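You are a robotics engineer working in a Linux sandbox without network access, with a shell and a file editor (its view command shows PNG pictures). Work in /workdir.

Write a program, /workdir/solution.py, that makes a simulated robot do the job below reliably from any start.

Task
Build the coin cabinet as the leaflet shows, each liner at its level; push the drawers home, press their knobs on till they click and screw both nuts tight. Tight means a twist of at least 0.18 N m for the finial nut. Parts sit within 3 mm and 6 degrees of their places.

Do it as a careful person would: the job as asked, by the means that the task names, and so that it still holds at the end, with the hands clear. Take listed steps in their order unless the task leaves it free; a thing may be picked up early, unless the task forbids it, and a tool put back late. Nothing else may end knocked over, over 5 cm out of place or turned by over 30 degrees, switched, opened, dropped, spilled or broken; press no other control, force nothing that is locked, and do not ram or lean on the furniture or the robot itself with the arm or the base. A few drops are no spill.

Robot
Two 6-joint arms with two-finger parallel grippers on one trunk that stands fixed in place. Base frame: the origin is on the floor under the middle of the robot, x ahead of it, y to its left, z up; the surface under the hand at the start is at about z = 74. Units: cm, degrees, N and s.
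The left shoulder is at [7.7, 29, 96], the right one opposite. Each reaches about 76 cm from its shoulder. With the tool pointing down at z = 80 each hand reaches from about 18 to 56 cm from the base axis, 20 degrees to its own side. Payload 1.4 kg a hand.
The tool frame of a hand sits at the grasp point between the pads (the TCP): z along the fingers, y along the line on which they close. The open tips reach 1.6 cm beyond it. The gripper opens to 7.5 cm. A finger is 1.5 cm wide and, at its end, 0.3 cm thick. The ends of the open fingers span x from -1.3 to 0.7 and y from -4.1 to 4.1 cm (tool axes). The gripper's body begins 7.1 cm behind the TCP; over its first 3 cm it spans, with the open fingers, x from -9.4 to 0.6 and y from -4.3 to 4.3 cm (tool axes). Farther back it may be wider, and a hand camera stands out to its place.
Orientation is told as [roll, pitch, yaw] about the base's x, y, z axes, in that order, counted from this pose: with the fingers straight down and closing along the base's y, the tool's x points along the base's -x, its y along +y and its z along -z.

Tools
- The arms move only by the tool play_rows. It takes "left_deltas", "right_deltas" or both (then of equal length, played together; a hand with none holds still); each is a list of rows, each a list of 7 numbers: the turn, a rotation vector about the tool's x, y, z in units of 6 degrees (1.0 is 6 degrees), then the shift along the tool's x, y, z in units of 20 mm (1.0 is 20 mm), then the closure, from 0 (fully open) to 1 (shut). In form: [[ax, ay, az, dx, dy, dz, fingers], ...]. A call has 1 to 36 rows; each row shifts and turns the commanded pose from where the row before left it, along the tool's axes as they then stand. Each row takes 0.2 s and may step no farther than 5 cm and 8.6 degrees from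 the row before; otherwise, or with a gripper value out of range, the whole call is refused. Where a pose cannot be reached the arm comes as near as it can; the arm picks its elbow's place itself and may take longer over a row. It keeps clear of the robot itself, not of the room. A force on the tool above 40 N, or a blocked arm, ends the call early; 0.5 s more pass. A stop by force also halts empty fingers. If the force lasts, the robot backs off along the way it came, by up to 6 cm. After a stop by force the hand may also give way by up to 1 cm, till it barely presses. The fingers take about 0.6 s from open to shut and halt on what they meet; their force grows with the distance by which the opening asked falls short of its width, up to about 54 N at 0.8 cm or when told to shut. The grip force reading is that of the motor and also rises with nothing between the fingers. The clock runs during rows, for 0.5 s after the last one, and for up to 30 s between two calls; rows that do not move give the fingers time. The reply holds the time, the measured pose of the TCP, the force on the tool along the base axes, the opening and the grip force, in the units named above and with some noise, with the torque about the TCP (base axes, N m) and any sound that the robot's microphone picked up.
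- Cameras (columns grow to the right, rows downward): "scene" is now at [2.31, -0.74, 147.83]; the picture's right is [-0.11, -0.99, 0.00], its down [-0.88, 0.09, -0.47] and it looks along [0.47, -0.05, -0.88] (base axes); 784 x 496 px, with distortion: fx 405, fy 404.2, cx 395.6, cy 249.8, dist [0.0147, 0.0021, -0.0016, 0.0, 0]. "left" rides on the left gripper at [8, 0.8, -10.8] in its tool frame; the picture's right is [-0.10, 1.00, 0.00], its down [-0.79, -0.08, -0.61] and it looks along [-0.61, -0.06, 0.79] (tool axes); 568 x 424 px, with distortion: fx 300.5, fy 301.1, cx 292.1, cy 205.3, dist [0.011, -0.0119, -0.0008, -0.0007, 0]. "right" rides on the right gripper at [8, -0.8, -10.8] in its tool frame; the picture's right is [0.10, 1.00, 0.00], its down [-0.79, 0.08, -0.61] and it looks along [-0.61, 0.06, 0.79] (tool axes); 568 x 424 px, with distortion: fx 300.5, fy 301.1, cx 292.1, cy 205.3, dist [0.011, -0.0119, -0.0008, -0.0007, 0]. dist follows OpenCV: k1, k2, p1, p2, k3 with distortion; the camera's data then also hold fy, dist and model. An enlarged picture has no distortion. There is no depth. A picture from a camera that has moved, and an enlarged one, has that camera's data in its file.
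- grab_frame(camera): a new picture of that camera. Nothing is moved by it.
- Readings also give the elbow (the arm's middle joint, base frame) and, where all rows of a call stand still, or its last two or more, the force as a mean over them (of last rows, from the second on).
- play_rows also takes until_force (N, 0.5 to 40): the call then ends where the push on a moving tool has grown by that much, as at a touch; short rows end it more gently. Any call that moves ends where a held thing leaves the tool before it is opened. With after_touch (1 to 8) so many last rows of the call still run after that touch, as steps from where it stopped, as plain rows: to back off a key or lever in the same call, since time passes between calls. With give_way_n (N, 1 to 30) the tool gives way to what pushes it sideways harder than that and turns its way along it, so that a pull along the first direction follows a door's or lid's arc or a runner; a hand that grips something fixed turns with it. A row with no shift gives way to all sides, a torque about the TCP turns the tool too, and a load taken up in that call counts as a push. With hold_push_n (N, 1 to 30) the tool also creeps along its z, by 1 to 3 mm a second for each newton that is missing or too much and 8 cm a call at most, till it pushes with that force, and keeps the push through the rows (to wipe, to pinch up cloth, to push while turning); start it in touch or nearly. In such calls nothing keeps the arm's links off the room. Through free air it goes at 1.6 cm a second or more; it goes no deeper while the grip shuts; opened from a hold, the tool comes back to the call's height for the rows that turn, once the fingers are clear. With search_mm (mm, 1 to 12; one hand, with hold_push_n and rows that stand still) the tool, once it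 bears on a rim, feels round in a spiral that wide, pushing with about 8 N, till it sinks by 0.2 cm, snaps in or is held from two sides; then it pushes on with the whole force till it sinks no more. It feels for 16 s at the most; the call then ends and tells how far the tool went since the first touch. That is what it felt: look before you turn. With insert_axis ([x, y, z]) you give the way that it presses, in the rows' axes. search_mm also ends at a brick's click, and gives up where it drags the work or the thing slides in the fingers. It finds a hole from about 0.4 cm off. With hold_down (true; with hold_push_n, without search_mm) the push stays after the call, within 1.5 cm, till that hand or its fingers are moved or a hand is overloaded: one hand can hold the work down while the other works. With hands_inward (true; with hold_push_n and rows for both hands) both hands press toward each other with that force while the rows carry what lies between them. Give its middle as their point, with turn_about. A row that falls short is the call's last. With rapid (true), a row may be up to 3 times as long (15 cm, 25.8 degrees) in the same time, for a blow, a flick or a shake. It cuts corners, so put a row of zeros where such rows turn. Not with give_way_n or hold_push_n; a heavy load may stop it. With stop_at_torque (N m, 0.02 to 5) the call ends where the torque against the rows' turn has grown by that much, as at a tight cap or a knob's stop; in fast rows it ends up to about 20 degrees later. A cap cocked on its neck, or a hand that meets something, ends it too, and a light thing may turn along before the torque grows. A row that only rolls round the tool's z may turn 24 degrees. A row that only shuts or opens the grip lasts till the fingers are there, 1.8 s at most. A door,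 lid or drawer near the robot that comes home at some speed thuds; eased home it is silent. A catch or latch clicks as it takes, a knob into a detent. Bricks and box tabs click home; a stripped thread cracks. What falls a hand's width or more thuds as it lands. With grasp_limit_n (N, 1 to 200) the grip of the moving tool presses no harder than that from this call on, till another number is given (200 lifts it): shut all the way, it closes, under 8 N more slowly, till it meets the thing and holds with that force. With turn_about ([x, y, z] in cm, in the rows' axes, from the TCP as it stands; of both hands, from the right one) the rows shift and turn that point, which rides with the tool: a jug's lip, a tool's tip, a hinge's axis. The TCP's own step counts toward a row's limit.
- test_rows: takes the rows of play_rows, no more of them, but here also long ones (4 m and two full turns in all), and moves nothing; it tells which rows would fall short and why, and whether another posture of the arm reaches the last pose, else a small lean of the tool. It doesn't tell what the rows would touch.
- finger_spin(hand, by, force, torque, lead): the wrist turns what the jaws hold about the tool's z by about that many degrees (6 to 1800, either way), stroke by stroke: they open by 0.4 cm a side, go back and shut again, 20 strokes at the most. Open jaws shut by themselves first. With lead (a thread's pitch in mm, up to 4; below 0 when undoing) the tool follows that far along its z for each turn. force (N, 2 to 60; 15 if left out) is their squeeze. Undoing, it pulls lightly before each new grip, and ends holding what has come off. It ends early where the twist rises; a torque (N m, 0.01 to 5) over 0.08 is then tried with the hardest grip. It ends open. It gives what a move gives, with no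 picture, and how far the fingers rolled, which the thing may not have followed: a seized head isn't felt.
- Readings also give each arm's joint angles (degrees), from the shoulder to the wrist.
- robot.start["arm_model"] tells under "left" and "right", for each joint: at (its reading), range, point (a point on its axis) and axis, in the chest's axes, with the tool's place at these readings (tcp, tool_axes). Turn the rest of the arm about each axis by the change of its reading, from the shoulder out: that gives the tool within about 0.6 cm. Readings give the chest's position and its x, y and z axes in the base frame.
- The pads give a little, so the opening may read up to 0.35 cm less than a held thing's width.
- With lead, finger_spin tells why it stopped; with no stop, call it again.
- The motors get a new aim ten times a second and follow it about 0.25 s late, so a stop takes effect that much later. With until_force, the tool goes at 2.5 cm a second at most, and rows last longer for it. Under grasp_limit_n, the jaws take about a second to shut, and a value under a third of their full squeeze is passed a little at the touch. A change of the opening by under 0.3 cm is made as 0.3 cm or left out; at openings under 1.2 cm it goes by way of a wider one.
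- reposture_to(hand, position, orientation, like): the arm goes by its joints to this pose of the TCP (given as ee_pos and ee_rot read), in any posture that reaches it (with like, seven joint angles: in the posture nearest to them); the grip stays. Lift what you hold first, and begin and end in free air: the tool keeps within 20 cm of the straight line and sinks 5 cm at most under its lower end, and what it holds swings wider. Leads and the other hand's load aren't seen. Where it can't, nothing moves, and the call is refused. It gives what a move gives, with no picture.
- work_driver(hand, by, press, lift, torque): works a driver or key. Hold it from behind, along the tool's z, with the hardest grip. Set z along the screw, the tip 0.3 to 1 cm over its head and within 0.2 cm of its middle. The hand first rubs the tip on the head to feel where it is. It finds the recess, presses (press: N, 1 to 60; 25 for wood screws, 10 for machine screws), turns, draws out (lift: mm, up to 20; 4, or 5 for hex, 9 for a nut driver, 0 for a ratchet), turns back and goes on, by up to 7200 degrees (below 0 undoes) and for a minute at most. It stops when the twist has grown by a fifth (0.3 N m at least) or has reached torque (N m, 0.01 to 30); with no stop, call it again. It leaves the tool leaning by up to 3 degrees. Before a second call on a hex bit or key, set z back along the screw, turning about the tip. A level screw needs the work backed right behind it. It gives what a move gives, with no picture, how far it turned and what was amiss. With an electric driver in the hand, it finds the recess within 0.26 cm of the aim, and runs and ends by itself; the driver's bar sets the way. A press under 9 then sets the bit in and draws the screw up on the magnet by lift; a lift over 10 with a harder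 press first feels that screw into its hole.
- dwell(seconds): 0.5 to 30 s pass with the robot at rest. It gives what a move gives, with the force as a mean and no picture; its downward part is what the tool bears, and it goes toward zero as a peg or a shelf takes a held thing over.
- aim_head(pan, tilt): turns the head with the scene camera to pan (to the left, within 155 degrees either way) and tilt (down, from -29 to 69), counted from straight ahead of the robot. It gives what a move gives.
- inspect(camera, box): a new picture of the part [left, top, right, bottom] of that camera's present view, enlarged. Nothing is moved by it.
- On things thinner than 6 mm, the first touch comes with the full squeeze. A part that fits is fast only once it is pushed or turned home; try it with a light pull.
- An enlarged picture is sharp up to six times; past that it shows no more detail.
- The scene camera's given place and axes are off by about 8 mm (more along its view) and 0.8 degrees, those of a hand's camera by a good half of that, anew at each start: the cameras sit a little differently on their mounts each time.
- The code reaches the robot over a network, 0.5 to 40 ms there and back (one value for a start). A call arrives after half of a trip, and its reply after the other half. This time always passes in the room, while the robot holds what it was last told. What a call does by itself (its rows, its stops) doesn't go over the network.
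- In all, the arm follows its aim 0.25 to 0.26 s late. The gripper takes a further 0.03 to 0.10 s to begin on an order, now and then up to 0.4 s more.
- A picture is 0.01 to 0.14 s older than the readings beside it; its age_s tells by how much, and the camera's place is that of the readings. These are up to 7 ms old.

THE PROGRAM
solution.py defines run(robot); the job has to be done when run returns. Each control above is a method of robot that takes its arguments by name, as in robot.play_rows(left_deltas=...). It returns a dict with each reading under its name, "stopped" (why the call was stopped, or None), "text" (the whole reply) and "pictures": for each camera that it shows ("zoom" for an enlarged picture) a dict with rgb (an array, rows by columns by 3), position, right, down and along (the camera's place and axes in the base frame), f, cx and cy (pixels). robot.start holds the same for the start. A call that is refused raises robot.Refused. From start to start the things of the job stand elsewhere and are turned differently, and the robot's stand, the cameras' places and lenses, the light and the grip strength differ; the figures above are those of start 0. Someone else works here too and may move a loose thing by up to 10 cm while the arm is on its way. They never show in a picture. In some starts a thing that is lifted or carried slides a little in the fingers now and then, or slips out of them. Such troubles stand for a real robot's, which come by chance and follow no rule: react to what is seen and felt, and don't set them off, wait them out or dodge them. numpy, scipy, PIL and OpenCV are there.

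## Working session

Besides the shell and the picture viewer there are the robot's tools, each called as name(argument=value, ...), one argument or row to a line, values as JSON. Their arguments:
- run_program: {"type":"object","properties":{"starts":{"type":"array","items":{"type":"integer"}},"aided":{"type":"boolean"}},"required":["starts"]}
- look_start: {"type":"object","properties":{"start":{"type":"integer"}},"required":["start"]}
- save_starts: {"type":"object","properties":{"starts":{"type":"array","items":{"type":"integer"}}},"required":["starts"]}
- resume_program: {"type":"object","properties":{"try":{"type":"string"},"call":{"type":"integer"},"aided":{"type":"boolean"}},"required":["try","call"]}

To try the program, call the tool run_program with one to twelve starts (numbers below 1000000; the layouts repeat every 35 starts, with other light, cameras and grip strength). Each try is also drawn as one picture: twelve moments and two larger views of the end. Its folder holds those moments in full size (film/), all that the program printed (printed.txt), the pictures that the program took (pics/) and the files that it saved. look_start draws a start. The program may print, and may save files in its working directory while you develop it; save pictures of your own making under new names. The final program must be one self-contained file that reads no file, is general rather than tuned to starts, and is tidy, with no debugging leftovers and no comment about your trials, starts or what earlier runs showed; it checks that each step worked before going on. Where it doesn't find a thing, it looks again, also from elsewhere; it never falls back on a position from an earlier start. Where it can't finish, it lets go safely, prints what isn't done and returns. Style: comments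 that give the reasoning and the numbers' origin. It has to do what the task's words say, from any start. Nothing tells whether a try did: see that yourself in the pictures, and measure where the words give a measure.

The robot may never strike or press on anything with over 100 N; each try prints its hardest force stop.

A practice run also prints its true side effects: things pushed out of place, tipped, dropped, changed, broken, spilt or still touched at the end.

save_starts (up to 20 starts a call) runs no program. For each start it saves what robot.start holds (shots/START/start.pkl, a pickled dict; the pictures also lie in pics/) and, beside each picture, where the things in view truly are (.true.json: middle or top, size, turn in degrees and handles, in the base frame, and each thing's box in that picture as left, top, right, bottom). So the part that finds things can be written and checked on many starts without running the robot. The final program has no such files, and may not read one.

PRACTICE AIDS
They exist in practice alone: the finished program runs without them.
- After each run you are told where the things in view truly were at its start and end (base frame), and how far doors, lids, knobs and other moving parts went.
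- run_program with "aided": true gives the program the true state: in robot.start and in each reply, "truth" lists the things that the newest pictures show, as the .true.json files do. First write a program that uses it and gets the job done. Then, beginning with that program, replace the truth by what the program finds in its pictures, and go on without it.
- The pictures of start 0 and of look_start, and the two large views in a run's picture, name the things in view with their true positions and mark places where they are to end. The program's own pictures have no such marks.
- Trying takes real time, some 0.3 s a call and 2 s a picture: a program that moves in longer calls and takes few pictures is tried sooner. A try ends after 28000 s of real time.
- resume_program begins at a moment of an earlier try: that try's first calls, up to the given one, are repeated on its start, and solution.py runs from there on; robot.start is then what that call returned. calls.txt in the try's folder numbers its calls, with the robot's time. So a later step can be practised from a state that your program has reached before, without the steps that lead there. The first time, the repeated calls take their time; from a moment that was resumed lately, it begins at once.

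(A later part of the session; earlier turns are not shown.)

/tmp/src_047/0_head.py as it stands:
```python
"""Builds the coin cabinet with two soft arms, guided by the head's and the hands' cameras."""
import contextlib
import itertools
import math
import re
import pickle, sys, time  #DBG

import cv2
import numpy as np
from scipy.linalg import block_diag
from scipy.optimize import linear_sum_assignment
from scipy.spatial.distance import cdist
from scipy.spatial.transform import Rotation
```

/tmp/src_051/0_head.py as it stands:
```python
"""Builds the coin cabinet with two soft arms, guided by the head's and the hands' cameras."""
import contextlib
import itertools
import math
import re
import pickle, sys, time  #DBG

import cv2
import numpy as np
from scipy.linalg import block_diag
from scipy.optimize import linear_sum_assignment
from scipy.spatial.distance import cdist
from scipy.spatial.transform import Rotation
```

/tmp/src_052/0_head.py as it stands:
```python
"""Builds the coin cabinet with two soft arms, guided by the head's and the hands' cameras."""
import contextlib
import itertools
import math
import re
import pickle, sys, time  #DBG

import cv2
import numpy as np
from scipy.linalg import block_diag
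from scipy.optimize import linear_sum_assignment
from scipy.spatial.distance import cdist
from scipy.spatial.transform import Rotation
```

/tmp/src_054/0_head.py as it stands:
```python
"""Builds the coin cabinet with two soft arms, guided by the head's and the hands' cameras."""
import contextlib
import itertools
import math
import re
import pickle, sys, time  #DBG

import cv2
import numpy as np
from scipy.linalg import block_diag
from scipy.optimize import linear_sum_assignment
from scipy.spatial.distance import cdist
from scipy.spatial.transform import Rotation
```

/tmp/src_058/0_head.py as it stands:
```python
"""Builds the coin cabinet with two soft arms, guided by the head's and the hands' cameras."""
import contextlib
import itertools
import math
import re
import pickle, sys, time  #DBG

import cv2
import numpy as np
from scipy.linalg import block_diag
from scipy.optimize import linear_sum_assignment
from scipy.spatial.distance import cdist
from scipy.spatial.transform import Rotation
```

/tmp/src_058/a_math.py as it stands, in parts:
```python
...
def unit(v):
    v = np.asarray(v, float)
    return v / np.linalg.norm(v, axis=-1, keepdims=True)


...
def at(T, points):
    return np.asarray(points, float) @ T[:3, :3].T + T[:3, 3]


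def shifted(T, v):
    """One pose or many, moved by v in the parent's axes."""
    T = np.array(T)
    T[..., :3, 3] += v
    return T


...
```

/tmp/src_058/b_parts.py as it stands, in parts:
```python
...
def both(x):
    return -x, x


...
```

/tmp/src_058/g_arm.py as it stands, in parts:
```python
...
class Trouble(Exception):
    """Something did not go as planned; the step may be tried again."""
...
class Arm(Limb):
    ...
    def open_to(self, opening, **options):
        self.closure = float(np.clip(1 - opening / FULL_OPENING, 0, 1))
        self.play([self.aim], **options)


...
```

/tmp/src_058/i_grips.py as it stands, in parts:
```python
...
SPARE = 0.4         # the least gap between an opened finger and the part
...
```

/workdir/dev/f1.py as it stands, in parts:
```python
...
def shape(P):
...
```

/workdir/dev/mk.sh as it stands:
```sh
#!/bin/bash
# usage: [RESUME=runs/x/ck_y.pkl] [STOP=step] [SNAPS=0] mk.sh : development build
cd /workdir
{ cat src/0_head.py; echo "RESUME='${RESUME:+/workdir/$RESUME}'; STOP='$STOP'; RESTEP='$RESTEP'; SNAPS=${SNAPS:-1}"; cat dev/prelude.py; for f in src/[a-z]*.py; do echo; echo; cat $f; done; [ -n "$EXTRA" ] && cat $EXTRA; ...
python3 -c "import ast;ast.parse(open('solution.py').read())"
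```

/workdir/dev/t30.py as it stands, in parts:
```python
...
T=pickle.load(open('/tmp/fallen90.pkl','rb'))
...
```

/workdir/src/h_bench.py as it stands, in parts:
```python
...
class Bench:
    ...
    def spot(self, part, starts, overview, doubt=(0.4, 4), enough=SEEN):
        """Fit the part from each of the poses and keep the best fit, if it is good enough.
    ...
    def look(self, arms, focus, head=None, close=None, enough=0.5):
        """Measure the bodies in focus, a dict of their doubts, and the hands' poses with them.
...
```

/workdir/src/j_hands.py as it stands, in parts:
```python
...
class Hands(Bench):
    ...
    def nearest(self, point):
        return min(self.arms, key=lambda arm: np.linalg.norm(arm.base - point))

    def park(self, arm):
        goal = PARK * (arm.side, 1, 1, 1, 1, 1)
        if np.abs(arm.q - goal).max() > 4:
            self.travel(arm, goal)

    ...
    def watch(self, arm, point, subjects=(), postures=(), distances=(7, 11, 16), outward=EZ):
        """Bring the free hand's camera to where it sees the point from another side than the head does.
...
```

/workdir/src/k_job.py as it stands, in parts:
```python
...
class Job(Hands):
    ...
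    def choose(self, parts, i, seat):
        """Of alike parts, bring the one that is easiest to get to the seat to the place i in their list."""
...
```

```bash
cd /workdir && sed -n 262,395p src/j_hands.py
```

```text
            grip = best_grip([arm], stops, grips, self.obstacles(plinth))[1]
            holds.append(lambda T, rod=rod, grip=grip: pose(at(T, rod)) @ grip.T)
            self.close_on(arm, plinth, grip, lambda: holds[-1](plinth.T))
        lags = np.zeros((2, 3))
        for way in ([plinth.T, shifted(plinth.T, lift), shifted(goal, lift)], [shifted(goal, lift), shifted(goal, 1.5 * EZ)]):
            way = [T for A, B in zip(way, way[1:]) for T in line(A, B, 0.9)]
            stopped = self.play_both([arm.reach([shifted(hold(T), lag * min(1, (i + 1) / 3)) for i, T in enumerate(way)])
                                      for arm, hold, lag in zip(self.arms, holds, lags)])
            if stopped:
                break
            # The load pulls the hands off their aims; that is made up for on the way down.
            lags[:, :2] = np.mean([(hold(way[-1]) - arm.tool.T)[:2, 3] for arm, hold in zip(self.arms, holds)], 0)
        # A rod may have slid down in the fingers, so the last stretch goes by feel. After a stop the joints' play comes first.
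        self.land(TABLE_Z + height, 0.9 if stopped else 0.5)
        log(' carried', *[gap(a.tool.T, h(goal)) * (1, 1, 1, 57, 57, 57) for a, h in zip(self.arms, holds)], [a.opening for a in self.arms])  #DBG
        # Where the hands have got to tells where the plinth is, also if they were stopped on the way.
        left, right = (arm.tool.T[:3, 3] for arm in self.arms)
        along = (left - right) * np.sign(midway[1, 1])
        plinth.T = flat_pose(*(left + right)[:2] / 2, TABLE_Z, math.degrees(math.atan2(-along[0], along[1])))
        for arm in self.arms:
            arm.relax()
        for arm in self.arms:
            arm.open_to(3)
            arm.slide(drawn_back(arm.tool.T, 4))
        if not self.look(self.arms, {plinth: 9 * NUDGED}, at(plinth.T, plinth.shape.corners)):
            raise Trouble('the plinth is not seen where it was set down')

    def check_grip(self, arm):
        if not arm.holds():
            part, arm.held = arm.held, None
            part.attach(None)
            part.found = False
            raise Trouble(f'the {part.name} has slipped out of the {arm.name} hand')

    def spots(self, part, barred=()):
        """Free, level places between and on the trays where the part can wait, clear of the barred bodies."""
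        if part in (self.back, self.board):
            # These are too thin to stand on their own.
            return []
        frame, stops, lo, hi = self.between, [], *part.shape.bounds
        # A flat part may jut a little over the table's edge; a round one keeps away from it.
        edge = TABLE_FRONT + (2.5 if isinstance(part.shape, Turned) else -2)
        for x, y in itertools.product((-18, *range(-16, 17, 4)), range(-56, 41, 4)):
            point = at(frame, (x, y, 0))
            level = self.level_at(point)
            for yaw, tilt in itertools.product(range(0, 360, 30), {'knob': [90], 'nut': [0, 90, 122]}.get(part.kind, [0])):
                T = tilted(part.kind, *point[:2], level, yaw, tilt) if tilt else \
                    flat_pose(*point[:2], level, yaw) @ pose(-(lo + hi) / 2 * (1, 1, 0))
                outline = at(T, corners(lo - 0.7, hi + 0.7))
                if all(self.level_at(c) == level for c in outline[::2]) and at(inv(frame), outline)[:, 0].min() > edge:
                    stops.append(Stop(T, 1.5 * EZ, 0.01 * abs(y) + tilt / 200 * (part.kind == 'nut'), np.eye(4)))
        balls = skin(part, part.world)
        others = [b for b in self.obstacles(part) if b not in (self.fixtures['table'], *self.trays.values())]
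        centres = placed(balls, np.array([s.T for s in stops]))
        room = clearance(centres, balls[:, 3], others + self.holders + list(barred))
        # Open places are tried first, since the hand needs far more room than the part.
        for stop, space in zip(stops, clearance(centres.mean(1, keepdims=True), np.zeros(1), others, 12.0)):
            stop.cost += 0.05 * (12 - space)
        return [s for s, r in zip(stops, room) if r > 1.0]

    def set_aside(self, part, spots):
        move = self.plan(part, spots, list) if spots else None
        if move is None:
            raise Trouble(f'there is no place to set the {part.name} aside')
        self.take(part, move)
        self.set_down(move.arm, move.end)

    def best_stop(self, arm, stops):
        """The stop that the arm serves best with the grip that it has, or None."""
        grip = Grip(inv(arm.held.T), arm.grip.width, 0, arm.grip.back, arm.grip.firm)
        score = ease(arm, stops, [grip], self.obstacles(arm.tool))[:, 0] if stops else []
        return stops[score.argmax()] if np.isfinite(score).any() else None

    def plan(self, part, ends, spots):
        grips = self.grips[part.kind] + (ribs(part.kind) if part.fallen and part in self.sides else [])
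        return best_move(self.arms, grips, pick_stops(part), ends, self.obstacles(part), spots)

    def set_down(self, arm, spot):
        self.put(arm, Seat(lambda: spot.T, out=spot.T[2, :3]), Stop(spot.T, spot.out, twin=spot.twin, short=0), None)

    def fetch(self, part, seat):
        """Get the part into a hand that can take it to the seat. Returns that arm and its stop there."""
        for _ in range(4):
            arm, spot = next((a for a in self.arms if a.held is part), None), None
            ends = seat.stops(part.kind)
            if arm is None:
                move = self.plan(part, ends, lambda: self.spots(part))
                if move is None and isinstance(part.shape, Turned):
                    # The head alone may misjudge how it lies; and one that has tumbled may need more carries to get the right way up.
                    if self.watch(self.nearest(part.middle), part.middle, [part]):
                        self.see_loose(self.nearest(part.middle), part)
                    move = self.plan(part, self.spots(part), list)
                if move is None and part.kind == 'knob':
                    stop = pick_stops(part)[0]
                    move = Move(*best_grip(self.arms, [stop], squeezes(), self.obstacles(part)), stop, None, 0)
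                if move is None and part.fallen:
                    self.scoop(part)
                    continue
                if move is None:
                    raise Trouble(f'no hand can bring the {part.name} to its place')
                self.take(part, move)
                arm, spot = move.arm, None if move.end in ends else move.end
            if spot is None:
                end = self.best_stop(arm, seat.stops(part.kind))
                if end is not None:
                    return arm, end
                spot = self.best_stop(arm, self.spots(part))
                if spot is None:
                    raise Trouble(f'there is no place to change the grip on the {part.name}')
            self.set_down(arm, spot)
        raise Trouble(f'no grip on the {part.name} suits its place')

    def watch(self, arm, point, subjects=(), postures=(), distances=(7, 11, 16), outward=EZ):
        """Bring the free hand's camera to where it sees the point from another side than the head does.

        The subjects should show round the point, from its outward side, and the other arm needs room at each of its postures.
        """
        turns = [rot(EZ, azimuth) @ rot(EY, 90 + dip) @ rot(EZ, roll)
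                 for azimuth in range(-120, 121, 15) for dip in (10, 30, 50, 70) for roll in range(0, 360, 45)]
        # These places in the tool's frame show in the free half of the picture, well beyond the fingertips.
        T = np.array([pose(point, R) @ pose((0.45 * (d - 7), 0, -d)) for R in turns for d in distances])
        q, slack = arm.backward(T)
        eyes = at_many(T, arm.camera.T[:3, 3])
        sine = np.linalg.norm(np.cross(unit(point - eyes), unit(point - self.head.T[:3, 3])), axis=1)
        score = sine - 0.02 * np.linalg.norm(point - eyes, axis=1) - 0.0005 * np.abs(q - arm.q).sum(1) - 0.5 * arm.unlucky(q)
        score -= 0.8 * np.clip(0.3 - unit(eyes - point) @ outward, 0, 1)
        order = [k for k in np.argsort(-score) if slack[k] > 8 and sine[k] > 0.5][:400]
        worker, here = arm.other, arm.other.q
        for worker.q in [*postures, here]:
            worker.tool.T = worker.forward(worker.q)[1]
            order = [k for k, room in zip(order, arm.room(q[order], self.obstacles(), FULL_OPENING)) if room > 1.25] if order else []
        centres, radii = worker.balls()
        marks = [at(s.world, s.shape.outline(at(inv(s.world), self.head.T[:3, 3]))[0]) for s in subjects]
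        marks = [m[np.argsort(np.linalg.norm(m - point, axis=1))[:300:6]] for m in marks]
```

```bash
cd /workdir && sed -n 95,292p src/i_grips.py; cat dev/t30.py
```

```text
def ribs(kind):
    """Grips for a side that lies on its outer face: across two of its rails, or across the strips that guide the back."""
    down = {'left side': EY, 'right side': -EY}[kind]
    return (pinches([(x, 0, 7.4) - 0.7 * down for x in (-2, 0.5)], EZ, (-30, 0, 30), 3.11, 0, down, False)
            + pinches([(4.8, 0, 7.4) - 0.7 * down], EX, (-45, -30, 30, 45), 1.37, 0.7, down, False))


class Scoop(Grip):
    """The pose from which a dipping finger goes under the edge of a panel that lies on its face.

    In the panel's frame, under is the hand's way in, and rise the way by which it then lifts that edge
    until the panel lies in line with the fingers, and can be held with the grip final.
    """
    SPARE = 1.1     # the upper finger has to clear the panel's face

    def __init__(self, final, corner, inward, up, length, depth, dip):
        self.final, self.under = final, (depth + 0.7) * inward
        tilt = rot(np.cross(up, inward), dip)
        # The hand overshoots a little, since that only pushes the panel along.
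        self.rise = length * (inward - tilt @ inward) - self.SPARE * up + 0.8 * inward
        T = pose(corner - self.under, tilt) @ pose(self.SPARE * up - corner) @ final.T
        super().__init__(T, final.width + 2 * (self.SPARE - SPARE), final.cost + 1.5 / depth + dip / 60, firm=False)


def scoops(panel, bodies):
    """The ways under the panel's top edge, or its upright ones, for which its rails or other things hold it high enough."""
    lo, hi = panel.shape.lo[0], panel.shape.hi[0]
    k = (hi - lo).argmin()
    up, found = np.eye(3)[k] * np.sign(panel.world[2, k]), []
    balls = hand_balls((hi - lo)[k] + 2 * Scoop.SPARE)
    for inward, share, depth in itertools.product((-EZ, *both(np.cross(up, EZ))), np.linspace(-0.7, 0.7, 7), (0.6, 1.1, 1.7)):
        corner = (lo + hi) / 2 + (share * np.cross(up, inward) - inward - up) * (hi - lo) / 2
        for final in pinches([corner + depth * inward + up * (hi - lo) / 2], up, (-30, -15, 0, 15, 30), (hi - lo)[k],
                             0.5 * abs(share), inward, depth > 1 and inward[2] < 0):
            # Once the panel stands, the fingers have to point downward and the hand has to clear the table.
            if final.T[2, 2] < -0.45 and (at(final.T, balls[:, :3])[:, 2] - balls[:, 3]).min() > lo[2] + 1:
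                found += [Scoop(final, corner, inward, up, abs(inward @ (hi - lo)), depth, dip) for dip in (18, 26, 36)]
    T = panel.world @ np.array([shifted(s.T, s.under) for s in found])
    lifted = Body('lifted', panel.shape, panel.world @ pose(0.1 * up))
    return [s for s, room in zip(found, clearance(placed(balls, T), balls[:, 3], [lifted, *bodies])) if room > -0.05]


def hooks(kind):
    """Grips that reach forward over the top edge of an upright panel, to pull it along by."""
    lo, hi = SHAPES[kind].bounds
    grips = []
    for y, tilt, lean, roll, facing in itertools.product(
            (-2.5, 0, 2.5), (15, 25, 35), (-40, -20, 0, 20, 40), both(90), (0, 180)):
        R = rot(EZ, facing) @ rot(EY, 180 - tilt) @ rot(EZ, roll) @ rot(EY, lean)
        # The pads meet the panel with their tips on one face and at its top edge on the other.
        width = (hi[0] - lo[0]) / math.cos(math.radians(tilt)) + 1.5 * math.sin(math.radians(tilt))
        grips.append(Grip(pose((0, y, hi[2] - 0.8) - 0.8 * R[:, 2], R), width, tilt / 30 + abs(lean) / 60 + abs(y) / 8))
    return grips


def pokes():
    """Ways to touch a face that looks along -x with the shut fingers' tips, in the frame of the point touched."""
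    grips = []
    for dip, heading, roll in itertools.product(range(15, 91, 15), range(-45, 46, 15), range(0, 360, 90)):
        R = rot(EZ, heading) @ rot(EY, 90 + dip) @ rot(EZ, roll)
        tips = corners((-0.8, -0.3, FINGERTIP), (0.65, 0.3, FINGERTIP)) @ R.T
        foremost = tips[tips[:, 0] > tips[:, 0].max() - 0.01].mean(0)
        # The hand's camera should be in front of the face, to see it.
        blind = R[0] @ (8, 0, -10.8) - foremost[0] > -2
        grips.append(Grip(pose(-foremost, R), 0, abs(heading) / 40 + 0.3 * (roll % 180 > 0) + 2 * blind))
    return grips


def rakes():
    """Ways to lay the shut fingers flat on a thing, with their tips beyond it, in a frame at its top whose x looks away.

    With its camera at the side the hand can lie flatter, and so reach farther, than for any grip.
    """
    turns = [(rot(EY, 180 - tilt) @ rot(EZ, roll), tilt / 10) for tilt in range(54, 70, 3) for roll in both(90)]
    return [Grip(pose(1.3 * EX - FINGERTIP * R[:, 2], R), 0, cost) for R, cost in turns]


def spinners():
    """Grips for turning a nut. The grasp point lies beside the wrist's axis, so a small lean keeps the wrist
    more still. The nut lies well inside the pads, since at their straight edge it would be squeezed out."""
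    return [pinches([(0, 0, 0.35)], EY, (tilt,), NUT_WIDTH)[0].T @ pose((0.35, 0, 0)) for tilt in (-8, 0, -16, 8)]


def twins(kind):
    """The turns about its own z after which a part of this kind looks the same."""
    count = 24 if kind in ('nut', 'knob') else 2 if kind == 'back' or kind in WELL_RADII else 1
    return [flat_pose(0, 0, 0, 360 * i / count) for i in range(count)]


class Stop:
    """A pose in which a part is taken or left, the way out of it (cm, base axes), and its cost.

    twin is the turn of the part that it stands for; short, at a seat, is how far from home the part is left.
    """

    def __init__(self, T, out, cost=0.0, twin=None, short=None):
        self.T, self.out, self.cost, self.twin, self.short = T, np.asarray(out, float), cost, twin, short


def ease(arm, stops, grips, bodies=None, most=300, wary=False):
    """How well the arm can serve each stop with each grip: 0 at best, -inf if not at all.

    Without bodies only the joints are judged. With them, the most promising pairs are also checked
    for room: on the way in with the part, and on the way out with opened fingers. The other arm
    is taken to make way, unless wary.
    """
    T = np.array([s.T for s in stops])[:, None] @ np.array([g.T for g in grips])
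    out = np.array([s.out for s in stops])[:, None]
    back = np.array([g.back for g in grips])
    keys = [drawn_back(T, back * k) for k in (0, 0.5, 1)] + [shifted(T, out * k) for k in (0.3, 0.65, 1)]
    q, slack = arm.backward(np.stack(keys, 2))
    slack = np.where(np.abs(np.diff(q[:, :, [2, 1, 0, 3, 4, 5]], axis=2)).max((2, 3)) < 45, slack.min(2), -1)
    score = np.where(slack > 1.5, -3 * np.exp(-slack / 5), -np.inf) - np.array([s.cost for s in stops])[:, None]
    score -= 2.5 * arm.unlucky(q).max(2)
    score[np.outer([s.short is not None for s in stops], [not g.firm for g in grips])] = -np.inf
    # Poses that put the hand's heel or its camera into the table need no closer check.
    score[(T[..., 2, :3] @ PALM_BALLS[:, :3].T + T[..., 2, 3:] - PALM_BALLS[:, 3]).min(-1) < TABLE_Z - 0.2] = -np.inf
    if bodies is None:
        return score
    # Each grip's best stops come first.
    order = np.argsort((np.argsort(np.argsort(-score, 0), 0) - 0.1 * score).ravel())[:most]
    pairs = np.array(np.unravel_index(order[np.isfinite(score.ravel()[order])], score.shape)).T
    checked = np.full(score.shape, -np.inf)
    widths = np.array([g.width for g in grips])
    for width in set(widths[pairs[:, 1]]):
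        i, j = pairs[widths[pairs[:, 1]] == width].T
        room = arm.room(q[i, j].reshape(-1, 6), bodies, width + 2 * SPARE, wary=wary).reshape(-1, 6).min(1)
        least = np.array([grips[k].least_room for k in j])
        checked[i, j] = np.where(room > least, score[i, j] - 2 * np.exp(-np.maximum(room, least) / 0.25), -np.inf)
    return checked


def pick_stops(part):
    out = PANELS.get(part.kind, 2.0) * EZ if part.way_out is None else part.way_out
    # A round part's turns are counted from the one in which its x is uppermost.
    first = flat_pose(0, 0, 0, math.degrees(math.atan2(part.world[2, 1], part.world[2, 0])) * isinstance(part.shape, Turned))
    return [Stop(part.world @ first @ S, out, twin=first @ S) for S in twins(part.kind)]


def best_grip(arms, stops, grips, bodies, wary=False):
    """The arm and the grip that serve all of the stops best."""
    score = np.array([ease(arm, stops, grips, bodies, 600, wary).sum(0) - [g.cost for g in grips] for arm in arms if grips])
    if not np.isfinite(score).any():
        raise Trouble('no hand reaches there')
    k, j = np.unravel_index(score.argmax(), score.shape)
    log('GRIP', arms[k].name, score.max(), grips[j].T[:3, 3], 'z', grips[j].T[:3, 2], 'x', grips[j].T[:3, 0])  #DBG
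    return arms[k], grips[j]


class Move:
    """One carry: the arm, the grip, and the stops at its two ends."""

    def __init__(self, arm, grip, start, end, score):
        self.arm, self.grip, self.start, self.end, self.score = arm, grip, start, end, score


def best_move(arms, grips, starts, ends, bodies, spots):
    """The best carry from one of the starts to one of the ends, or the first of two by way of a spot.

    The bodies are in the way; spots() lists free places on the table.
    """
    dislike = np.array([g.cost for g in grips])
    take = {arm: ease(arm, starts, grips, bodies, 450) - dislike for arm in arms}
    leave = {arm: ease(arm, ends, grips, bodies) for arm in arms}
    moves = []
    for arm in arms:
        total = take[arm].max(0) + leave[arm].max(0)
        j = total.argmax()
        moves.append(Move(arm, grips[j], starts[take[arm][:, j].argmax()], ends[leave[arm][:, j].argmax()], total[j]))
    # A change of grip costs about as much as a joint right at its limit.
    detour = 3.0
    if max(m.score for m in moves) < -detour - 1 and (places := spots()):
        def totals(stops, obstacles):
            """Per stop the score of the best pair of carries, and the arm and grip of the first."""
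            first, second = np.full((2, len(stops), len(arms), len(grips)), -np.inf)
            for k, arm in enumerate(arms):
                before, after = take[arm].max(0), leave[arm].max(0) - dislike
                used = np.flatnonzero(np.isfinite(np.maximum(before, after)))
                if len(used):
                    there = ease(arm, stops, [grips[j] for j in used], obstacles, 500)
                    first[:, k, used], second[:, k, used] = before[used] + there, after[used] + there
            first, second = first.reshape(len(stops), -1), second.reshape(len(stops), -1)
            return first.max(1) + second.max(1) - detour, first.argmax(1)

        rough = totals(places, None)[0]
        ranked = [places[i] for i in np.argsort(-rough) if np.isfinite(rough[i])]
        for batch in [ranked[:24]] + [ranked[24 + k::max(8, len(ranked) // 24)] for k in range(8)]:
            if batch:
                total, first = totals(batch, bodies)
                i = total.argmax()
                k, j = divmod(first[i], len(grips))
                moves.append(Move(arms[k], grips[j], starts[take[arms[k]][:, j].argmax()], batch[i], total[i]))
                if total[i] > -detour - 2.5:
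                    break
    move = max(moves, key=lambda m: m.score)
    return move if np.isfinite(move.score) else None
exec(open('/workdir/dev/ck.py').read())
import time
def scoops2(panel, bodies):
    lo, hi = panel.shape.lo[0], panel.shape.hi[0]
    k = (hi - lo).argmin()
    up, found = np.eye(3)[k] * np.sign(panel.world[2, k]), []
    balls = hand_balls((hi - lo)[k] + 2 * Scoop.SPARE)
    for inward, share, depth in itertools.product((*both(EZ), *both(np.cross(up, EZ))), np.linspace(-0.8, 0.8, 9), (0.6, 1.1, 1.7)):
        corner = (lo + hi) / 2 + (share * np.cross(up, inward) - inward - up) * (hi - lo) / 2
        for final in pinches([corner + depth * inward + up * (hi - lo) / 2], up, (-45,-30, -15, 0, 15, 30,45), (hi - lo)[k],
                             0.5 * abs(share), inward, depth > 1 and inward[2] < 0):
                found += [Scoop(final, corner, inward, up, abs(inward @ (hi - lo)), depth, dip) for dip in (18, 26, 36, 46)]
    T = panel.world @ np.array([shifted(s.T, s.under) for s in found])
    lifted = Body('lifted', panel.shape, panel.world @ pose(0.1 * up))
    return [s for s, room in zip(found, clearance(placed(balls, T), balls[:, 3], [lifted, *bodies])) if room > -0.05]
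J=load('runs/059_start90/ck_end.pkl'); s=J.sides[1]
def trial(name):
    t=time.time(); S=scoops2(s,J.obstacles(s)); print(name,'scoops',len(scoops(s,J.obstacles(s))),len(S),end=' ')
    try:
        a,w=best_grip(J.arms,[Stop(s.T,4*EZ)],S,J.obstacles(s)); print('  ',a.name,w.final.T[:3,3],w.final.T[:3,2],w.under,w.rise,(s.T@w.T)[:3,2],'%.1f'%(time.time()-t))
    except Trouble as e: print('  ',e)
trial('now')
T=pickle.load(open('/tmp/fallen90.pkl','rb'))
for dx in (-2,0,2):
  for dy in (-2,0,2,15):
    s.T=shifted(T,(dx,dy,0)); trial(f'{dx} {dy}')
```

```bash
cd /workdir && cat src/h_bench.py
```

```text
# ---------------------------------------------------------------------------
# The bench: what lies where, kept up to date by looking
# ---------------------------------------------------------------------------
class Part(Body):
    way_out = None      # how to draw it out of a seat in which it has stuck
    doubted = False     # a close look has not shown it where it should be

    def __init__(self, kind, name=None):
        super().__init__(name or kind, SHAPES[kind])
        self.kind, self.found = kind, False

    @property
    def loose(self):
        """Whether it is known to lie free: in no hand and in no seat."""
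        return self.found and self.parent is None and self.way_out is None

    @property
    def fallen(self):
        return self.kind in PANELS and self.world[2, 2] < 0.8

    @property
    def middle(self):
        return at(self.world, self.shape.corners.mean(0))


def tilted(kind, x, y, z, yaw, tilt):
    """The pose of a round part that rests on the level z with its middle over (x, y), its lower end swung up toward yaw."""
    heights, radii = SHAPES[kind].profile.T
    middle, R = (heights[0] + heights[-1]) / 2, rot(EY, -tilt)
    return flat_pose(x, y, z + (radii * R[2, 0] - (heights - middle) * R[2, 2]).max(), yaw) @ pose(-middle * R[:, 2], R)


def on_face(kind, sign):
    """The pose of a panel that lies on its one or its other face, with its middle over the origin."""
    shape = SHAPES[kind]
    R = shortest_turn(sign * np.eye(3)[(shape.hi[0] - shape.lo[0]).argmin()], EZ)
    box = shape.corners @ R.T
    return pose(-np.r_[box.mean(0)[:2], box[:, 2].min()], R)


def evidence(share, count, weight=3):
    """What speaks for a fit in which count samples, that share of all, found an edge. Each miss outweighs weight finds."""
    return count * (1 - weight * (1 - share) / max(share, 0.01))


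def resting(shift, angle, slant=0.04):
    """The doubt in the pose of a thing that rests on something; slant is that in its height, and its tilt goes with it."""
    return spread((shift, shift, slant), (7.5 * slant, 7.5 * slant, angle))


# The trays have places for these kinds: the tray, then x, y, z and turn on it.
SIDE_HOLDERS = ('left tray', [(10.0, y, TRAY_HEIGHT, yaw) for y in both(9) for yaw in both(90)])
HOLDERS = {'left side': SIDE_HOLDERS, 'right side': SIDE_HOLDERS, 'back': ('left tray', [(15.2, 0, TRAY_HEIGHT, 0)]),
           'drawer': ('left tray', [(x, y, TRAY_HEIGHT, 0) for x in (-15.97, -3.57) for y in both(7.5)]),
           'top': ('right tray', [(10.8, 7.2, TOP_REST, 0)]), 'board': ('right tray', [(15.25, -9.54, TRAY_HEIGHT, 0)])}
# The tilts at which the round parts come to rest: the bands of their profiles over which their weight lies.
RESTS = {'nut': (0, 90, 122, 146, 164), 'knob': (90, 135, 180)}
KNOWN, ON_TABLE = resting(0.1, 0.4), spread((0.1, 0.1, 0.005), (0.03, 0.03, 0.4))
NUDGED = spread((0.15, 0.15, 0.005), (0.03, 0.03, 0.7))      # the doubt in a thing that may have been touched
LOOSE_FIT = spread((0.08, 0.08, 0.03), (0.4, 0.4, 0.7))      # the play of a part in its seat
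SLIDING = spread((0.3, 0.08, 0.02), (0.2, 0.2, 0.7))        # the doubt in a drawer on its rails
TABLE_FRONT = -21.0     # the table's front edge, from the trays' middles
SEEN = 0.7      # the share of its visible outline that a part must show to count as being there


class Bench:
    def __init__(self, robot):
        self.link = Link(robot)
        self.arms = self.left, self.right = Arm(self.link, robot.start, 'left', 1), Arm(self.link, robot.start, 'right', -1)
        self.left.other, self.right.other = self.right, self.left
        self.head, self.wide, self.order = Body('head camera', T=camera_pose(robot.start['pictures']['scene'])), None, None
        self.holders, self.homes, self.between, self.views, self.false_leads = [], {}, None, [], []
        self.trays = {kind: Part(kind) for kind in ('left tray', 'right tray')}
        self.plinth, self.back, self.top, self.board = (Part(kind) for kind in ('plinth', 'back', 'top', 'board'))
        self.sides = [Part('left side'), Part('right side')]
        self.liners = {colour: Part(colour, colour + ' liner') for colour in WELL_RADII}
        self.drawers, self.knobs, self.nuts = ([Part(kind, f'{kind} {i + 1}') for i in range(n)]
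                                               for kind, n in (('drawer', 4), ('knob', 4), ('nut', 2)))
        self.parts = [*self.liners.values(), self.top, self.plinth, *self.sides, self.back, *self.drawers,
                      self.board, *self.nuts, *self.knobs]
        self.fixtures = {'table': Body('table', slab((0, 120), both(100), (TABLE_Z - 10, TABLE_Z))),
                         'plate': Body('plate', slab(*PLATE)), 'mast': Body('mast', slab(*MAST))}

    def things(self, *but):
        """All that stands on the table and whose place is known."""
        return [p for p in [*self.trays.values(), *self.parts] if all(b.found and b not in but for b in p.lineage())]

    def family(self, body):
        """The body and all that is built into it or stands on it."""
        return [body] + [p for p in self.parts if p.found and body in p.lineage()[1:]]

    def obstacles(self, *but):
        return self.things(*but) + list(self.fixtures.values())

    def level_at(self, point):
        """The height of what a thing lies on at this point: a tray or the table."""
        for tray in self.trays.values():
            if tray.found and np.all(np.abs(at(inv(tray.T), point)[:2]) < tray.shape.hi[0, :2]):
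                return TABLE_Z + TRAY_HEIGHT
        return TABLE_Z

    def head_view(self, points=None):
        if points is None:
            view = self.wide = View(self.link.picture('scene'), self.head)
        else:
            view = self.link.enlarged('scene', self.wide, points)
        for arm in self.arms:
            view.cover_balls(*arm.balls())
        view.cover(corners((0, -44, PLATE[2][1]), (PLATE[0][1] - 0.3, 44, PLATE[2][1])))
        return view

    def turn_head(self, pan, tilt):
        """What is known of how the head's camera sits on its mount holds for any turn of the head."""
        before = camera_pose(self.link.picture('scene'))
        self.link.call('aim_head', pan=pan, tilt=tilt)
        self.head.T = camera_pose(self.link.picture('scene')) @ inv(before) @ self.head.T

    def overview(self):
        """The whole table, and the part within the arms' reach in twelve enlarged pieces."""
        wide = self.head_view()
        pixels = np.clip(wide.project(corners((17, -56, 75), (72, 58, 88)))[0], 0, wide.size)
        columns, rows = (np.linspace(lo, hi, n + 1) for lo, hi, n in zip(pixels.min(0), pixels.max(0), (4, 3)))
        return Overview([wide] + [self.head_view(wide.on_level(corners(lo, hi), TABLE_Z)) for lo, hi in (
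            ((columns[i], rows[j]), (columns[i + 1], rows[j + 1])) for i in range(4) for j in range(3))])

    def spot(self, part, starts, overview, doubt=(0.4, 4), enough=SEEN):
        """Fit the part from each of the poses and keep the best fit, if it is good enough.

        With no overview, the last look's pictures serve.
        """
        others, family, best, before = self.things(part), self.family(part), None, part.T
        # The leaflet's drawings look much like a panel that lies behind it.
        leaflet = [Body('behind', slab((-1, 40), both(SHEET[0] / 2 + 5), (-5, 30)), flat_pose(*b.T[:3, 3], yaw_of(b.T)))
                   for b in self.fixtures.values() if b.name == 'leaflet']
        for T in starts:
            part.T, part.cov = T, resting(*doubt)
            outline = at(T, part.shape.corners)
            if len({self.level_at(corner) for corner in outline}) > 1:
                # It may lean on a tray's edge.
                part.cov = np.maximum(part.cov, resting(0, 0, 0.3))
            views = self.views
            if overview:
                views = sorted(overview.views[1:] or overview.views, key=lambda v: -v.shows(v.project(outline)[0]).sum())
                views = overview.views[:1] if part in self.trays.values() else views[:2]
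            share, count = support(fit(views, family, [part], others + family), family)
            crowded = any(np.linalg.norm(p.middle - part.middle) < 1.4 + 3 * (p.kind == part.kind == 'drawer') for p in others)
            if part.kind in PANELS:
                crowded |= clearance(part.middle[None, None], np.zeros(1), [p for p in others if p.kind in PANELS] + leaflet)[0] < 0.1
                crowded |= enough > SEEN and any(np.linalg.norm(part.middle - lead) < 2.5 for lead in self.false_leads)
            log('   spot', part.name, part.T[:3, 3], round(yaw_of(part.T)), round(share, 2), count, crowded)  #DBG
            if share > enough and count >= 12 and not crowded and (not overview or overview.coloured(part)):
                if best is None or evidence(share, count) > best[0]:
                    best = (evidence(share, count), part.T)
                    part.share = share  #DBG
        part.found = best is not None
        part.T, part.cov = best[1] if best else before, part.cov * 0.1 + KNOWN
        return part.found

    def lies_reversed(self, knob):
        """Seen end-on, a knob has much the same outline either way round. If the last look's pictures
        clearly favour the other way, it is turned about."""
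        T, head, scores = knob.T, at(knob.T, KNOB_LENGTH / 2 * EZ), []
        for knob.T in (T, pose(head, rot(EZ, 180)) @ pose(-head) @ T):
            knob.cov = resting(0.3, 6)
            scores.append(evidence(*support(fit(self.views, [knob], [knob], self.things()), [knob])))
        reverse = scores[1] > scores[0] + 25
        log('  reversed?', scores)  #DBG
        knob.T, knob.cov = knob.T if reverse else T, KNOWN
        return reverse

    def search(self, part, overview):
        """Look for a flat or upright part: first in its holder, then anywhere."""
        near = None
        if part.kind in HOLDERS and self.trays[HOLDERS[part.kind][0]].found:
            tray, places = HOLDERS[part.kind]
            starts = [self.trays[tray].T @ flat_pose(*place) for place in places]
            # The drawers are alike and are numbered as they lie; the sides' holders are compared.
            groups = [[T] for T in starts] if part.kind == 'drawer' else [starts]
            if any(self.spot(part, group, overview, (0.15, 1.5)) for group in groups):
                return True
            near = (starts[0][:3, 3], 32)
        # The grain of a toppled panel passes for the rails of an upright one, so that is ruled out first.
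        if part.kind in PANELS and self.between is not None and self.search_toppled(part, overview, 0.88):
            return True
        yaws = np.arange(0, 360 if part.kind in ('top', 'drawer') else 180, 5)
        # A liner that has been dropped may lie aslant on other things, by so many cm higher.
        for count, heights in ((4, [0]), (12, [0]), (3 * (part.kind in WELL_RADII), [0.7, 1.5, 2.5, 4])):
            starts = []
            guesses = overview.guesses(part.kind, TABLE_Z + 0.4 + heights[0], yaws, count, near, self.things(part) * (count > 4))
            for T, height in itertools.product(guesses, heights):
                # The guess lies right in the picture; slide it along its ray onto what it stands on.
                face = at(T, FACES[part.kind][0] * EZ)
                rise = self.level_at(at(T, part.shape.corners.mean(0))) + height - T[2, 3]
                starts.append(shifted(T, (face - overview.eye) * rise / (face - overview.eye)[2]))
            if part.kind in ('left side', 'right side', 'board'):
                starts += [T @ flat_pose(0, 0, 0, 180) for T in starts]
            if part.kind in WELL_RADII and not heights[0]:
                # A single view hardly tells the height, but a liner cannot lie inside another thing.
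                balls = skin(part, part.world)
                starts = [T for T in starts if clearance(placed(balls, T[None]), balls[:, 3], [self.top] * self.top.found)[0] > -0.3]
            # Away from its holder a panel has to show well, since its narrow top is like many another edge.
            if self.spot(part, starts, overview, (0.5, 4, 0.8) if heights[0] else (0.4, 4), 0.8 if part.kind in PANELS else SEEN):
                return True
        if part.kind not in PANELS:
            return False
        # One that has dropped on its feet stands near where it was lost, and has kept its heading more or less.
        starts = [flat_pose(*place[:2], self.level_at(place), yaw_of(part.T) + yaw) for yaw in both(12)
                  for place in part.middle + list(itertools.product((-4, 0, 4), (-4, 0, 4), [0]))]
        return self.spot(part, starts, overview, (1.2, 8), 0.8) or self.search_toppled(part, overview, 0.75)

    def search_toppled(self, panel, overview, enough):
        """Look for a panel that lies on its face, also on other things, round the place where it was lost."""
        point, heading, starts = panel.middle, yaw_of(panel.T), []
        for sign in both(1):
            for T in overview.guesses(panel.kind, TABLE_Z + 1.5, heading + np.arange(-90, 90, 5), 4, (point, 18),
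                                      self.things(panel), on_face(panel.kind, sign)):
                ray = at(T, panel.shape.corners.mean(0)) - overview.eye
                starts += [shifted(T, ray * (self.level_at(overview.eye + ray) + height - TABLE_Z - 1.5) / ray[2]) for height in (0, 1, 2)]
        return self.spot(panel, starts, overview, (0.5, 4, 0.8), enough)

    def attitudes(self, kind, x, y):
        """The poses in which a nut or a knob may have come to rest with its middle over this point."""
        level = self.level_at((x, y, 0))
        holders = [self.trays['right tray'].T @ pose((*place, TRAY_HEIGHT + 0.68)) for place in KNOB_HOLDERS]
        holders = [T for T in holders if math.hypot(T[0, 3] - x, T[1, 3] - y) < 1.6]
        if kind == 'knob' and holders:
            return holders
        return [tilted(kind, x, y, level, yaw, tilt) for tilt in RESTS[kind]
                for yaw in range(0, 360, {0: 360, 90: 15, 180: 360}.get(tilt, 30))]

    def search_brass(self, overview):
        """Explain the patches of brass by the nuts and knobs that are still missing, the likeliest first."""
        level, missing = TABLE_Z + 1.6, [p for p in self.nuts + self.knobs if not p.found]
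        # The floor beyond the table's front edge, the wall and the leaflet may show any colour.
        beyond = Body('beyond', slab((-50, TABLE_FRONT), both(90), (-0.1, 0)), self.between)
        beyond.shape.solid(both(50), (-90, -63), (-0.1, 0))
        beyond.shape.solid((21, 60), both(35), (-0.1, 0))
        mask, leads = overview.brass(level, [p for p in self.things() if p not in self.trays.values()] + [beyond]), []
        while missing and len(leads) < 24:
            _, most, _, (j, i) = cv2.minMaxLoc(cv2.GaussianBlur(mask, (0, 0), 7))
            if most < 0.45:
                break
            ray = np.r_[MAP_CORNER + np.array([i, j]) * MAP_STEP, level] - overview.eye
< truncated lines 244-245 >
...obes = [Body(kind, SHAPES[kind], T) for kind in sorted({p.kind for p in missing}) for T in self.attitudes(kind, *point[:2])]
            for probe in probes:
                # Knobs mostly lie or stand in a holder, and nuts mostly stand.
                odd = probe.T[2, 2] < (0.5 if probe.name == 'nut' else -0.3)
                probe.merit = overview.explain(mask, level, probe) - 0.06 * odd
                probe.merit -= 0.15 * any(np.linalg.norm(point - lead) < 1.5 for lead in self.false_leads)
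            leads.append(sorted(probes, key=lambda p: -p.merit))
            log('  brass', point[:2], [(p.name, '%.2f' % p.merit, p.T[:3, 2].round(1)) for p in leads[-1][:3]])  #DBG
            mask[cv2.dilate(overview.silhouette(leads[-1][0], level, np.zeros(2), MAP_SIZE), np.ones((5, 5))) > 0] = 0
            cv2.circle(mask, (j, i), 8, 0, -1)
        for probes in sorted(leads, key=lambda probes: -probes[0].merit):
            probes = [p for p in probes if any(p.name == part.kind and not part.found for part in missing)]
            if probes and probes[0].merit > 0.58:
                best = probes[0]
                part = next(p for p in missing if p.kind == best.name and not p.found)
                if not self.spot(part, [best.T], overview, (0.05, 4), 0.92):
                    self.spot(part, [p.T for p in probes[:5] if p.name == best.name and p.merit > best.merit - 0.04], overview, (0.05, 4), 0.4)

    def calibrate(self, views, seen):
        """The parts' known sizes and levels tell the true height and tilt of the head's camera."""
        self.head.cov = spread((0.01, 0.01, 1.2), (0.8, 0.8, 0.01))
        for part in seen:
            part.cov = part.cov + spread((1.5, 1.5, 0), (0, 0, 1))
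        fit(views, seen, [self.head] + seen, seen, [])
        self.head.cov = spread(0.15, 0.1)
        for part in seen:
            part.cov = KNOWN
        log('calibrated', gap(self.head.T, self.head_given) * (1, 1, 1, 57, 57, 57))  #DBG

    def find_trays(self, overview):
        """The trays, which have to be known first. The liners and the top show where the right one is."""
        kit = [*self.liners.values(), self.top]
        for part in kit:
            foot = TABLE_Z + (TOP_REST if part is self.top else TRAY_HEIGHT)
            part.T = overview.guesses(part.kind, foot, np.arange(0, 360 if part is self.top else 180, 5), 1)[0]
            part.cov = spread((0.3, 0.3, 0.3), (0.5, 0.5, 2))
        for views in (overview.views[:1], overview.views[1:]):
            self.calibrate(views, kit)
        overview = Overview(overview.views)
        near, likely = (np.mean([p.middle for p in kit], 0), 15), self.top.T @ inv(flat_pose(*HOLDERS['top'][1][0]))
        for tray, riders in zip(reversed(self.trays.values()), ([self.top, self.board], [self.back, *self.drawers])):
            # A tray's own outline is faint, so what it usually holds is fitted with it.
            for i, part in enumerate(riders):
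                places = HOLDERS[part.kind][1]
                part.T, part.parent, part.found = flat_pose(*places[i % len(places)]), tray, True
            starts = overview.guesses(tray.kind, TABLE_Z, np.arange(-5, 6), 5, near)
            self.spot(tray, [flat_pose(*likely[:2, 3], TABLE_Z, yaw_of(likely)), *starts], overview, (0.4, 1), 0.35)
            tray.cov = resting(0.4, 1)
            fit(overview.views[1:], [tray, *riders], [tray], [tray, *riders])
            for part in riders:
                part.parent, part.found = None, False
            # The left tray stands level with the right one.
            likely = tray.T @ pose((0, 56.5, 0))
            near = (likely[:3, 3], 5)
        for tray in self.trays.values():
            self.holders.append(Body('holders', Shape(), parent=tray))
            for lo, hi in zip(tray.shape.lo[1:], tray.shape.hi[1:]):
                self.holders[-1].shape.solid(*zip(lo, hi))
        return overview

    def note_trays(self):
        """Remember where the trays belong. The wall is 34.5 cm to the right of the right one's middle."""
        self.homes = {tray: tray.T for tray in self.trays.values()}
        left, right = self.homes.values()
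        self.between = nudged(left, gap(right, left) / 2)
        self.fixtures['wall'] = Body('wall', slab(both(70), (-60, -34.5), (0, 100)), right)

    def read_leaflet(self, overview):
        quad = sheet_corners(overview.views[0], overview.table)
        if quad is None:
            return
        right, left = overview.views[0].on_level(quad[2:], TABLE_Z)
        across = unit(left - right)
        T = pose((left + right) / 2, np.c_[np.cross(across, EZ), across, EZ] @ rot(EY, SHEET_LEAN))
        self.fixtures['leaflet'] = Body('leaflet', slab((-0.8, 8), both(SHEET[0] / 2 + 1), (0, SHEET[1] + 1)), T)
        points = overview.eye + 80 * overview.views[0].rays(quad)
        view = self.head_view(points)
        self.order = liner_order(view, view.project(points)[0])

    def faces_front(self, part, plate, view):
        """Whether brass shows at this point of the part's front; None if that face is out of sight."""
        point, eye = at(part.world, [plate]), view.camera.world[:3, 3]
        pixel = view.project(point)[0]
        if unit(eye - point[0]) @ part.world[:3, 0] > -0.2 or hidden(point, eye, self.things(part))[0] or not view.shows(pixel)[0]:
            return None
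        across = np.linspace(-7, 7, 57)
        blue = log_colour(view.sample(view.rgb, view.project(at(part.world, plate + across[:, None] * EY))[0]))[:, 1]
        # Brass is about 0.55 less blue than the mahogany on both sides of it.
        return np.median(blue[np.abs(across) > 3]) - np.median(blue[np.abs(across) < 1.9]) > 0.2

    def orient_plinth(self):
        """Turn the plinth's frame so that its brass plate is in front. Returns whether that could be seen."""
        view = self.head_view(at(self.plinth.T, corners((-7, -9, 0), (7, 9, 2))))
        for _ in range(2):
            brass = self.faces_front(self.plinth, np.array([-6.68, 0, 0.86]), view)
            if not brass:
                self.plinth.T = self.plinth.T @ flat_pose(0, 0, 0, 180)
            if brass is not None:
                return True
        return False

    def in_sight(self, part, view):
        """Whether most of the part's upper side is in the picture, and behind no arm and no other thing."""
        lo, hi = (f(at(part.world, part.shape.corners), 0) for f in (np.min, np.max))
        points = lo + (hi - lo) * [(x, y, 1) for x in (0.2, 0.5, 0.8) for y in (0.2, 0.5, 0.8)]
        return np.mean(view.shows(view.project(points)[0]) & ~hidden(points, view.camera.world[:3, 3], self.things(part))) > 0.7

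    def find_cabinet(self, overview):
        """Once something stands on the plinth it is looked for as a whole, and stays an obstacle in any case."""
        T = self.plinth.T
        grid = [flat_pose(x, y, 0, yaw) for x in range(-10, 11, 4) for y in range(-10, 11, 4) for yaw in (-20, 0, 20)]
        # At last less is asked for, since a drawer may stand open.
        for starts, doubt, enough in (([T], (0.2, 2), SEEN), ([T], (1.2, 8), SEEN), ([T @ G for G in grid], (1.5, 8), 0.62)):
            seen = self.spot(self.plinth, starts, overview if len(starts) == 1 else Overview(overview.views[:1]), doubt, enough)
            self.plinth.found = True
            if seen:
                self.plinth.T = flat_pose(*self.plinth.T[:2, 3], TABLE_Z, yaw_of(self.plinth.T))
                break
        else:
            raise Trouble('the cabinet is not seen')
        views = [self.head_view(at(self.plinth.T, corners((DRAWER_FRONT - 8, -7, 0), (6, 7, TOP_FOOT))))]
        for drawer in self.drawers[::-1]:
            if drawer.parent is self.plinth:
                self.find_on_rails(drawer, views)

    def find_on_rails(self, drawer, views):
        """A drawer in the cabinet may have been drawn out. It is moved where the pictures speak clearly more for it."""
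        def score(out):
            # The farther out it is, the more it may hang and skew.
            drawer.cov = SLIDING + spread((0, 0.04 * out, 0.06 * out), (0, 0.4 * out, 0.3 * out))
            return evidence(*support(fit(views, [drawer], [drawer], self.things()), [drawer]), 1.5)

        T = drawer.T
        fits = [(max(0, score(0)) + 60, T)]
        for out in np.arange(0, 8.5, 0.6):
            drawer.T = shifted(T, (DRAWER_FRONT - out - T[0, 3]) * EX)
            fits.append((score(out), drawer.T))
        drawer.T, drawer.cov = max(fits, key=lambda entry: entry[0])[1], KNOWN
        log('  on rails', drawer.name, 'out %.2f -> %.2f' % (DRAWER_FRONT - T[0, 3], DRAWER_FRONT - drawer.T[0, 3]), [round(f[0]) for f in fits])  #DBG

    def survey(self, overview):
        """Check that the loose parts are where they were last seen, and search for those that are not."""
        first = not all(tray.found for tray in self.trays.values())
        if first:
            self.head_given = self.head.T.copy()  #DBG
            overview = self.find_trays(overview)
        if self.order is None:
            self.read_leaflet(overview)
        for part in self.parts:
            if part is self.plinth and len(self.family(part)) > 1:
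                self.find_cabinet(overview)
            elif part.found and part.parent is None and (part.doubted or self.in_sight(part, overview.views[0])):
                part.doubted = False
                if not self.spot(part, [part.T], overview, (0.2, 2), 0.55):
                    self.spot(part, [part.T], overview, (1.2, 8))
        for part in self.parts:
            if not part.found and part.kind in FACES:
                self.search(part, overview)
        if first:
            self.calibrate(overview.views[1:], self.things())
            self.note_trays()
            overview = Overview(overview.views)
        self.search_brass(overview)

    def look(self, arms, focus, head=None, close=None, enough=0.5):
        """Measure the bodies in focus, a dict of their doubts, and the hands' poses with them.

        head and close are points round which the head's and the hands' cameras add an enlarged picture.
        Returns whether all the bodies were seen about where they were expected.
        """
        self.views = []
        for arm in arms:
            self.views += [arm.view()] + ([] if close is None else [arm.view(close)])
        if head is not None:
            self.views.append(self.head_view(head))
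        return self.measure(arms, focus, enough)

    def measure(self, arms, focus, enough=0.5, least=12):
        """Lay the shapes over the last pictures one by one, then make one scene of what was matched.

        A body counts as seen if the share enough of its outline's samples lie on edges, and least of them at any rate.
        """
        dump(self, arms, self.views, focus)  #DBG
        things, middle = self.things(), at(arms[0].tool.T, (-3, 0, 3)) if arms else self.plinth.middle
        # The things around steady the hands' poses. What is built into something else moves with it.
        around = [p for p in things if p not in focus and not isinstance(p.shape, Turned)
                  and all(arm in arms or arm.tool not in p.lineage() for arm in self.arms)]
        around.sort(key=lambda p: box_distance(at(inv(p.world), [middle]), *(b[None] for b in p.shape.bounds))[0, 0])
        # The nearest that show at all are taken, and those that show most in each picture.
        counts = np.array([[Trace(view, p, things, 0).count for p in around] for view in self.views])
        chosen = [*np.flatnonzero(counts.sum(0) > 10)[:6], *(k for row in counts for k in np.argsort(-row)[:2] if row[k] > 10)]
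        around = [around[k] for k in dict.fromkeys(chosen)]
        seen, tools = list(focus) + around, [arm.tool for arm in arms]
        free = list(dict.fromkeys([*tools, *focus, *(p.lineage()[-1] for p in seen), self.head]))
        slopes = [arm.expect() for arm in arms]
        doubts = {body: body.cov for body in focus}
        for body, doubt in focus.items():
            body.cov = doubt
        start, tries = [b.T for b in free], []
        standing = [p for p in seen if p.lineage()[-1] not in tools]
        # A tray's outline is faint and the plinth's is often hidden, so what stands on them counts with them.
        groups = [seen] + [self.family(b) if b is self.plinth or b in self.trays.values() else [b] for b in focus]
        # A search can take one edge of a thin part for the other, so it has to prove itself against none.
        for views, wide in ((self.views, True), (self.views, False), (self.views[::-1], True)):
            set_poses(free, start)
            traces = []
            for view in views:
                eye = view.camera.lineage()[-1]
                searches = [(standing, [eye])] + [([p for p in seen if b in p.lineage()], [
                    b] + [t for t in tools if t is not eye and t in b.lineage()]) for b in focus]
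                for t in fit([view], seen, free, things, searches * wide):
                    t.commit()
                    traces.append(t)
            refine(traces, free, start, (40, 15, 6, 3, 2, 2))
            tries.append((np.array([support(traces, group)[0] for group in groups]), [b.T for b in free]))
            if tries[-1][0].min() > 0.87:
                break
        set_poses(free, max(tries, key=lambda entry: np.log(entry[0] + 0.05).sum())[1])
        traces = fit(self.views, seen, free, things, [], start)
        shares, counts = np.array([support(traces, group) for group in groups]).T
        # What is held fast in a seat need not show.
        excused = [False] + [doubt is LOOSE_FIT and sum(t.count for t in traces if t.body is b) < 40 for b, doubt in focus.items()]
        good = np.all((shares > [0.5] + [enough] * len(focus)) & (counts >= least) | excused)
        log(' look', snap(self.views, seen, things), good, [round(float(e[0].mean()), 2) for e in tries], *[f'{a.name} {gap(a.tool.T, T) * (1, 1, 1, 57, 57, 57)}' for a, T in zip(arms, start)], *[f'\n      {b.name} {gap(b.T, start[free.index(b)]) * (1, 1, 1, 57, 57, 57)} ' + ' '.join('%.2f/%d' % support([t for t in traces if t.view is v], [b]) for v in self.views) for b in focus], '|', *['%d' % (100 * support(traces, [p])[0]) for p in around])  #DBG
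        for body, doubt in doubts.items():
            body.cov = doubt if not good else ON_TABLE if body is self.plinth else KNOWN
        if good:
            for arm, J in zip(arms, slopes):
                arm.learn(J)
            # What only helped keeps its height and tilt, and a round part its spin: they would wander from look to look.
            for body, T in zip(free, start):
                if body in things and body not in focus:
                    body.T = nudged(T, gap(body.T, T) * (1, 1, 0, 0, 0, 1))
                elif isinstance(body.shape, Turned):
                    body.T = unspun(body.T, T)
        else:
            set_poses(free, start)
        return good
```

```bash
cd /workdir && dev/pa <<'E'
@@ j_
<<<<
        arm, way = choose(self.arms)
        self.park(arm.other)
        arm.open_to(way.width + 2 * SPARE)
        # The head alone hardly tells how high it lies, so the choice is made again after a close look.
====
        # The head alone hardly tells how high it lies; a second view, from the side, does.
        arm, ray = self.nearest(panel.middle), unit(panel.middle - self.head.T[:3, 3])
        if self.watch(arm, panel.middle, [panel], distances=(16, 20)):
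            panel.found = False
            self.look([arm], {}, at(panel.T, panel.shape.corners))
            if not self.spot(panel, [shifted(panel.T, d * ray) for d in (0, *both(0.7), *both(1.4))], None, (0.4, 4, 0.5), 0.6):
                self.false_leads.append(panel.middle)
                raise Trouble(f'the {panel.name} does not lie where it seemed to')
        arm, way = choose(self.arms)
        self.park(arm.other)
        arm.open_to(way.width + 2 * SPARE)
>>>>
@@ i_
<<<<
depth, dip) for dip in (18, 26, 36)]
====
depth, dip) for dip in (18, 26, 36, 46)]
>>>>
E
RESUME=runs/058_start90/ck_right_side.pkl STOP='back' dev/mk.sh
```

```text
(no output)
```

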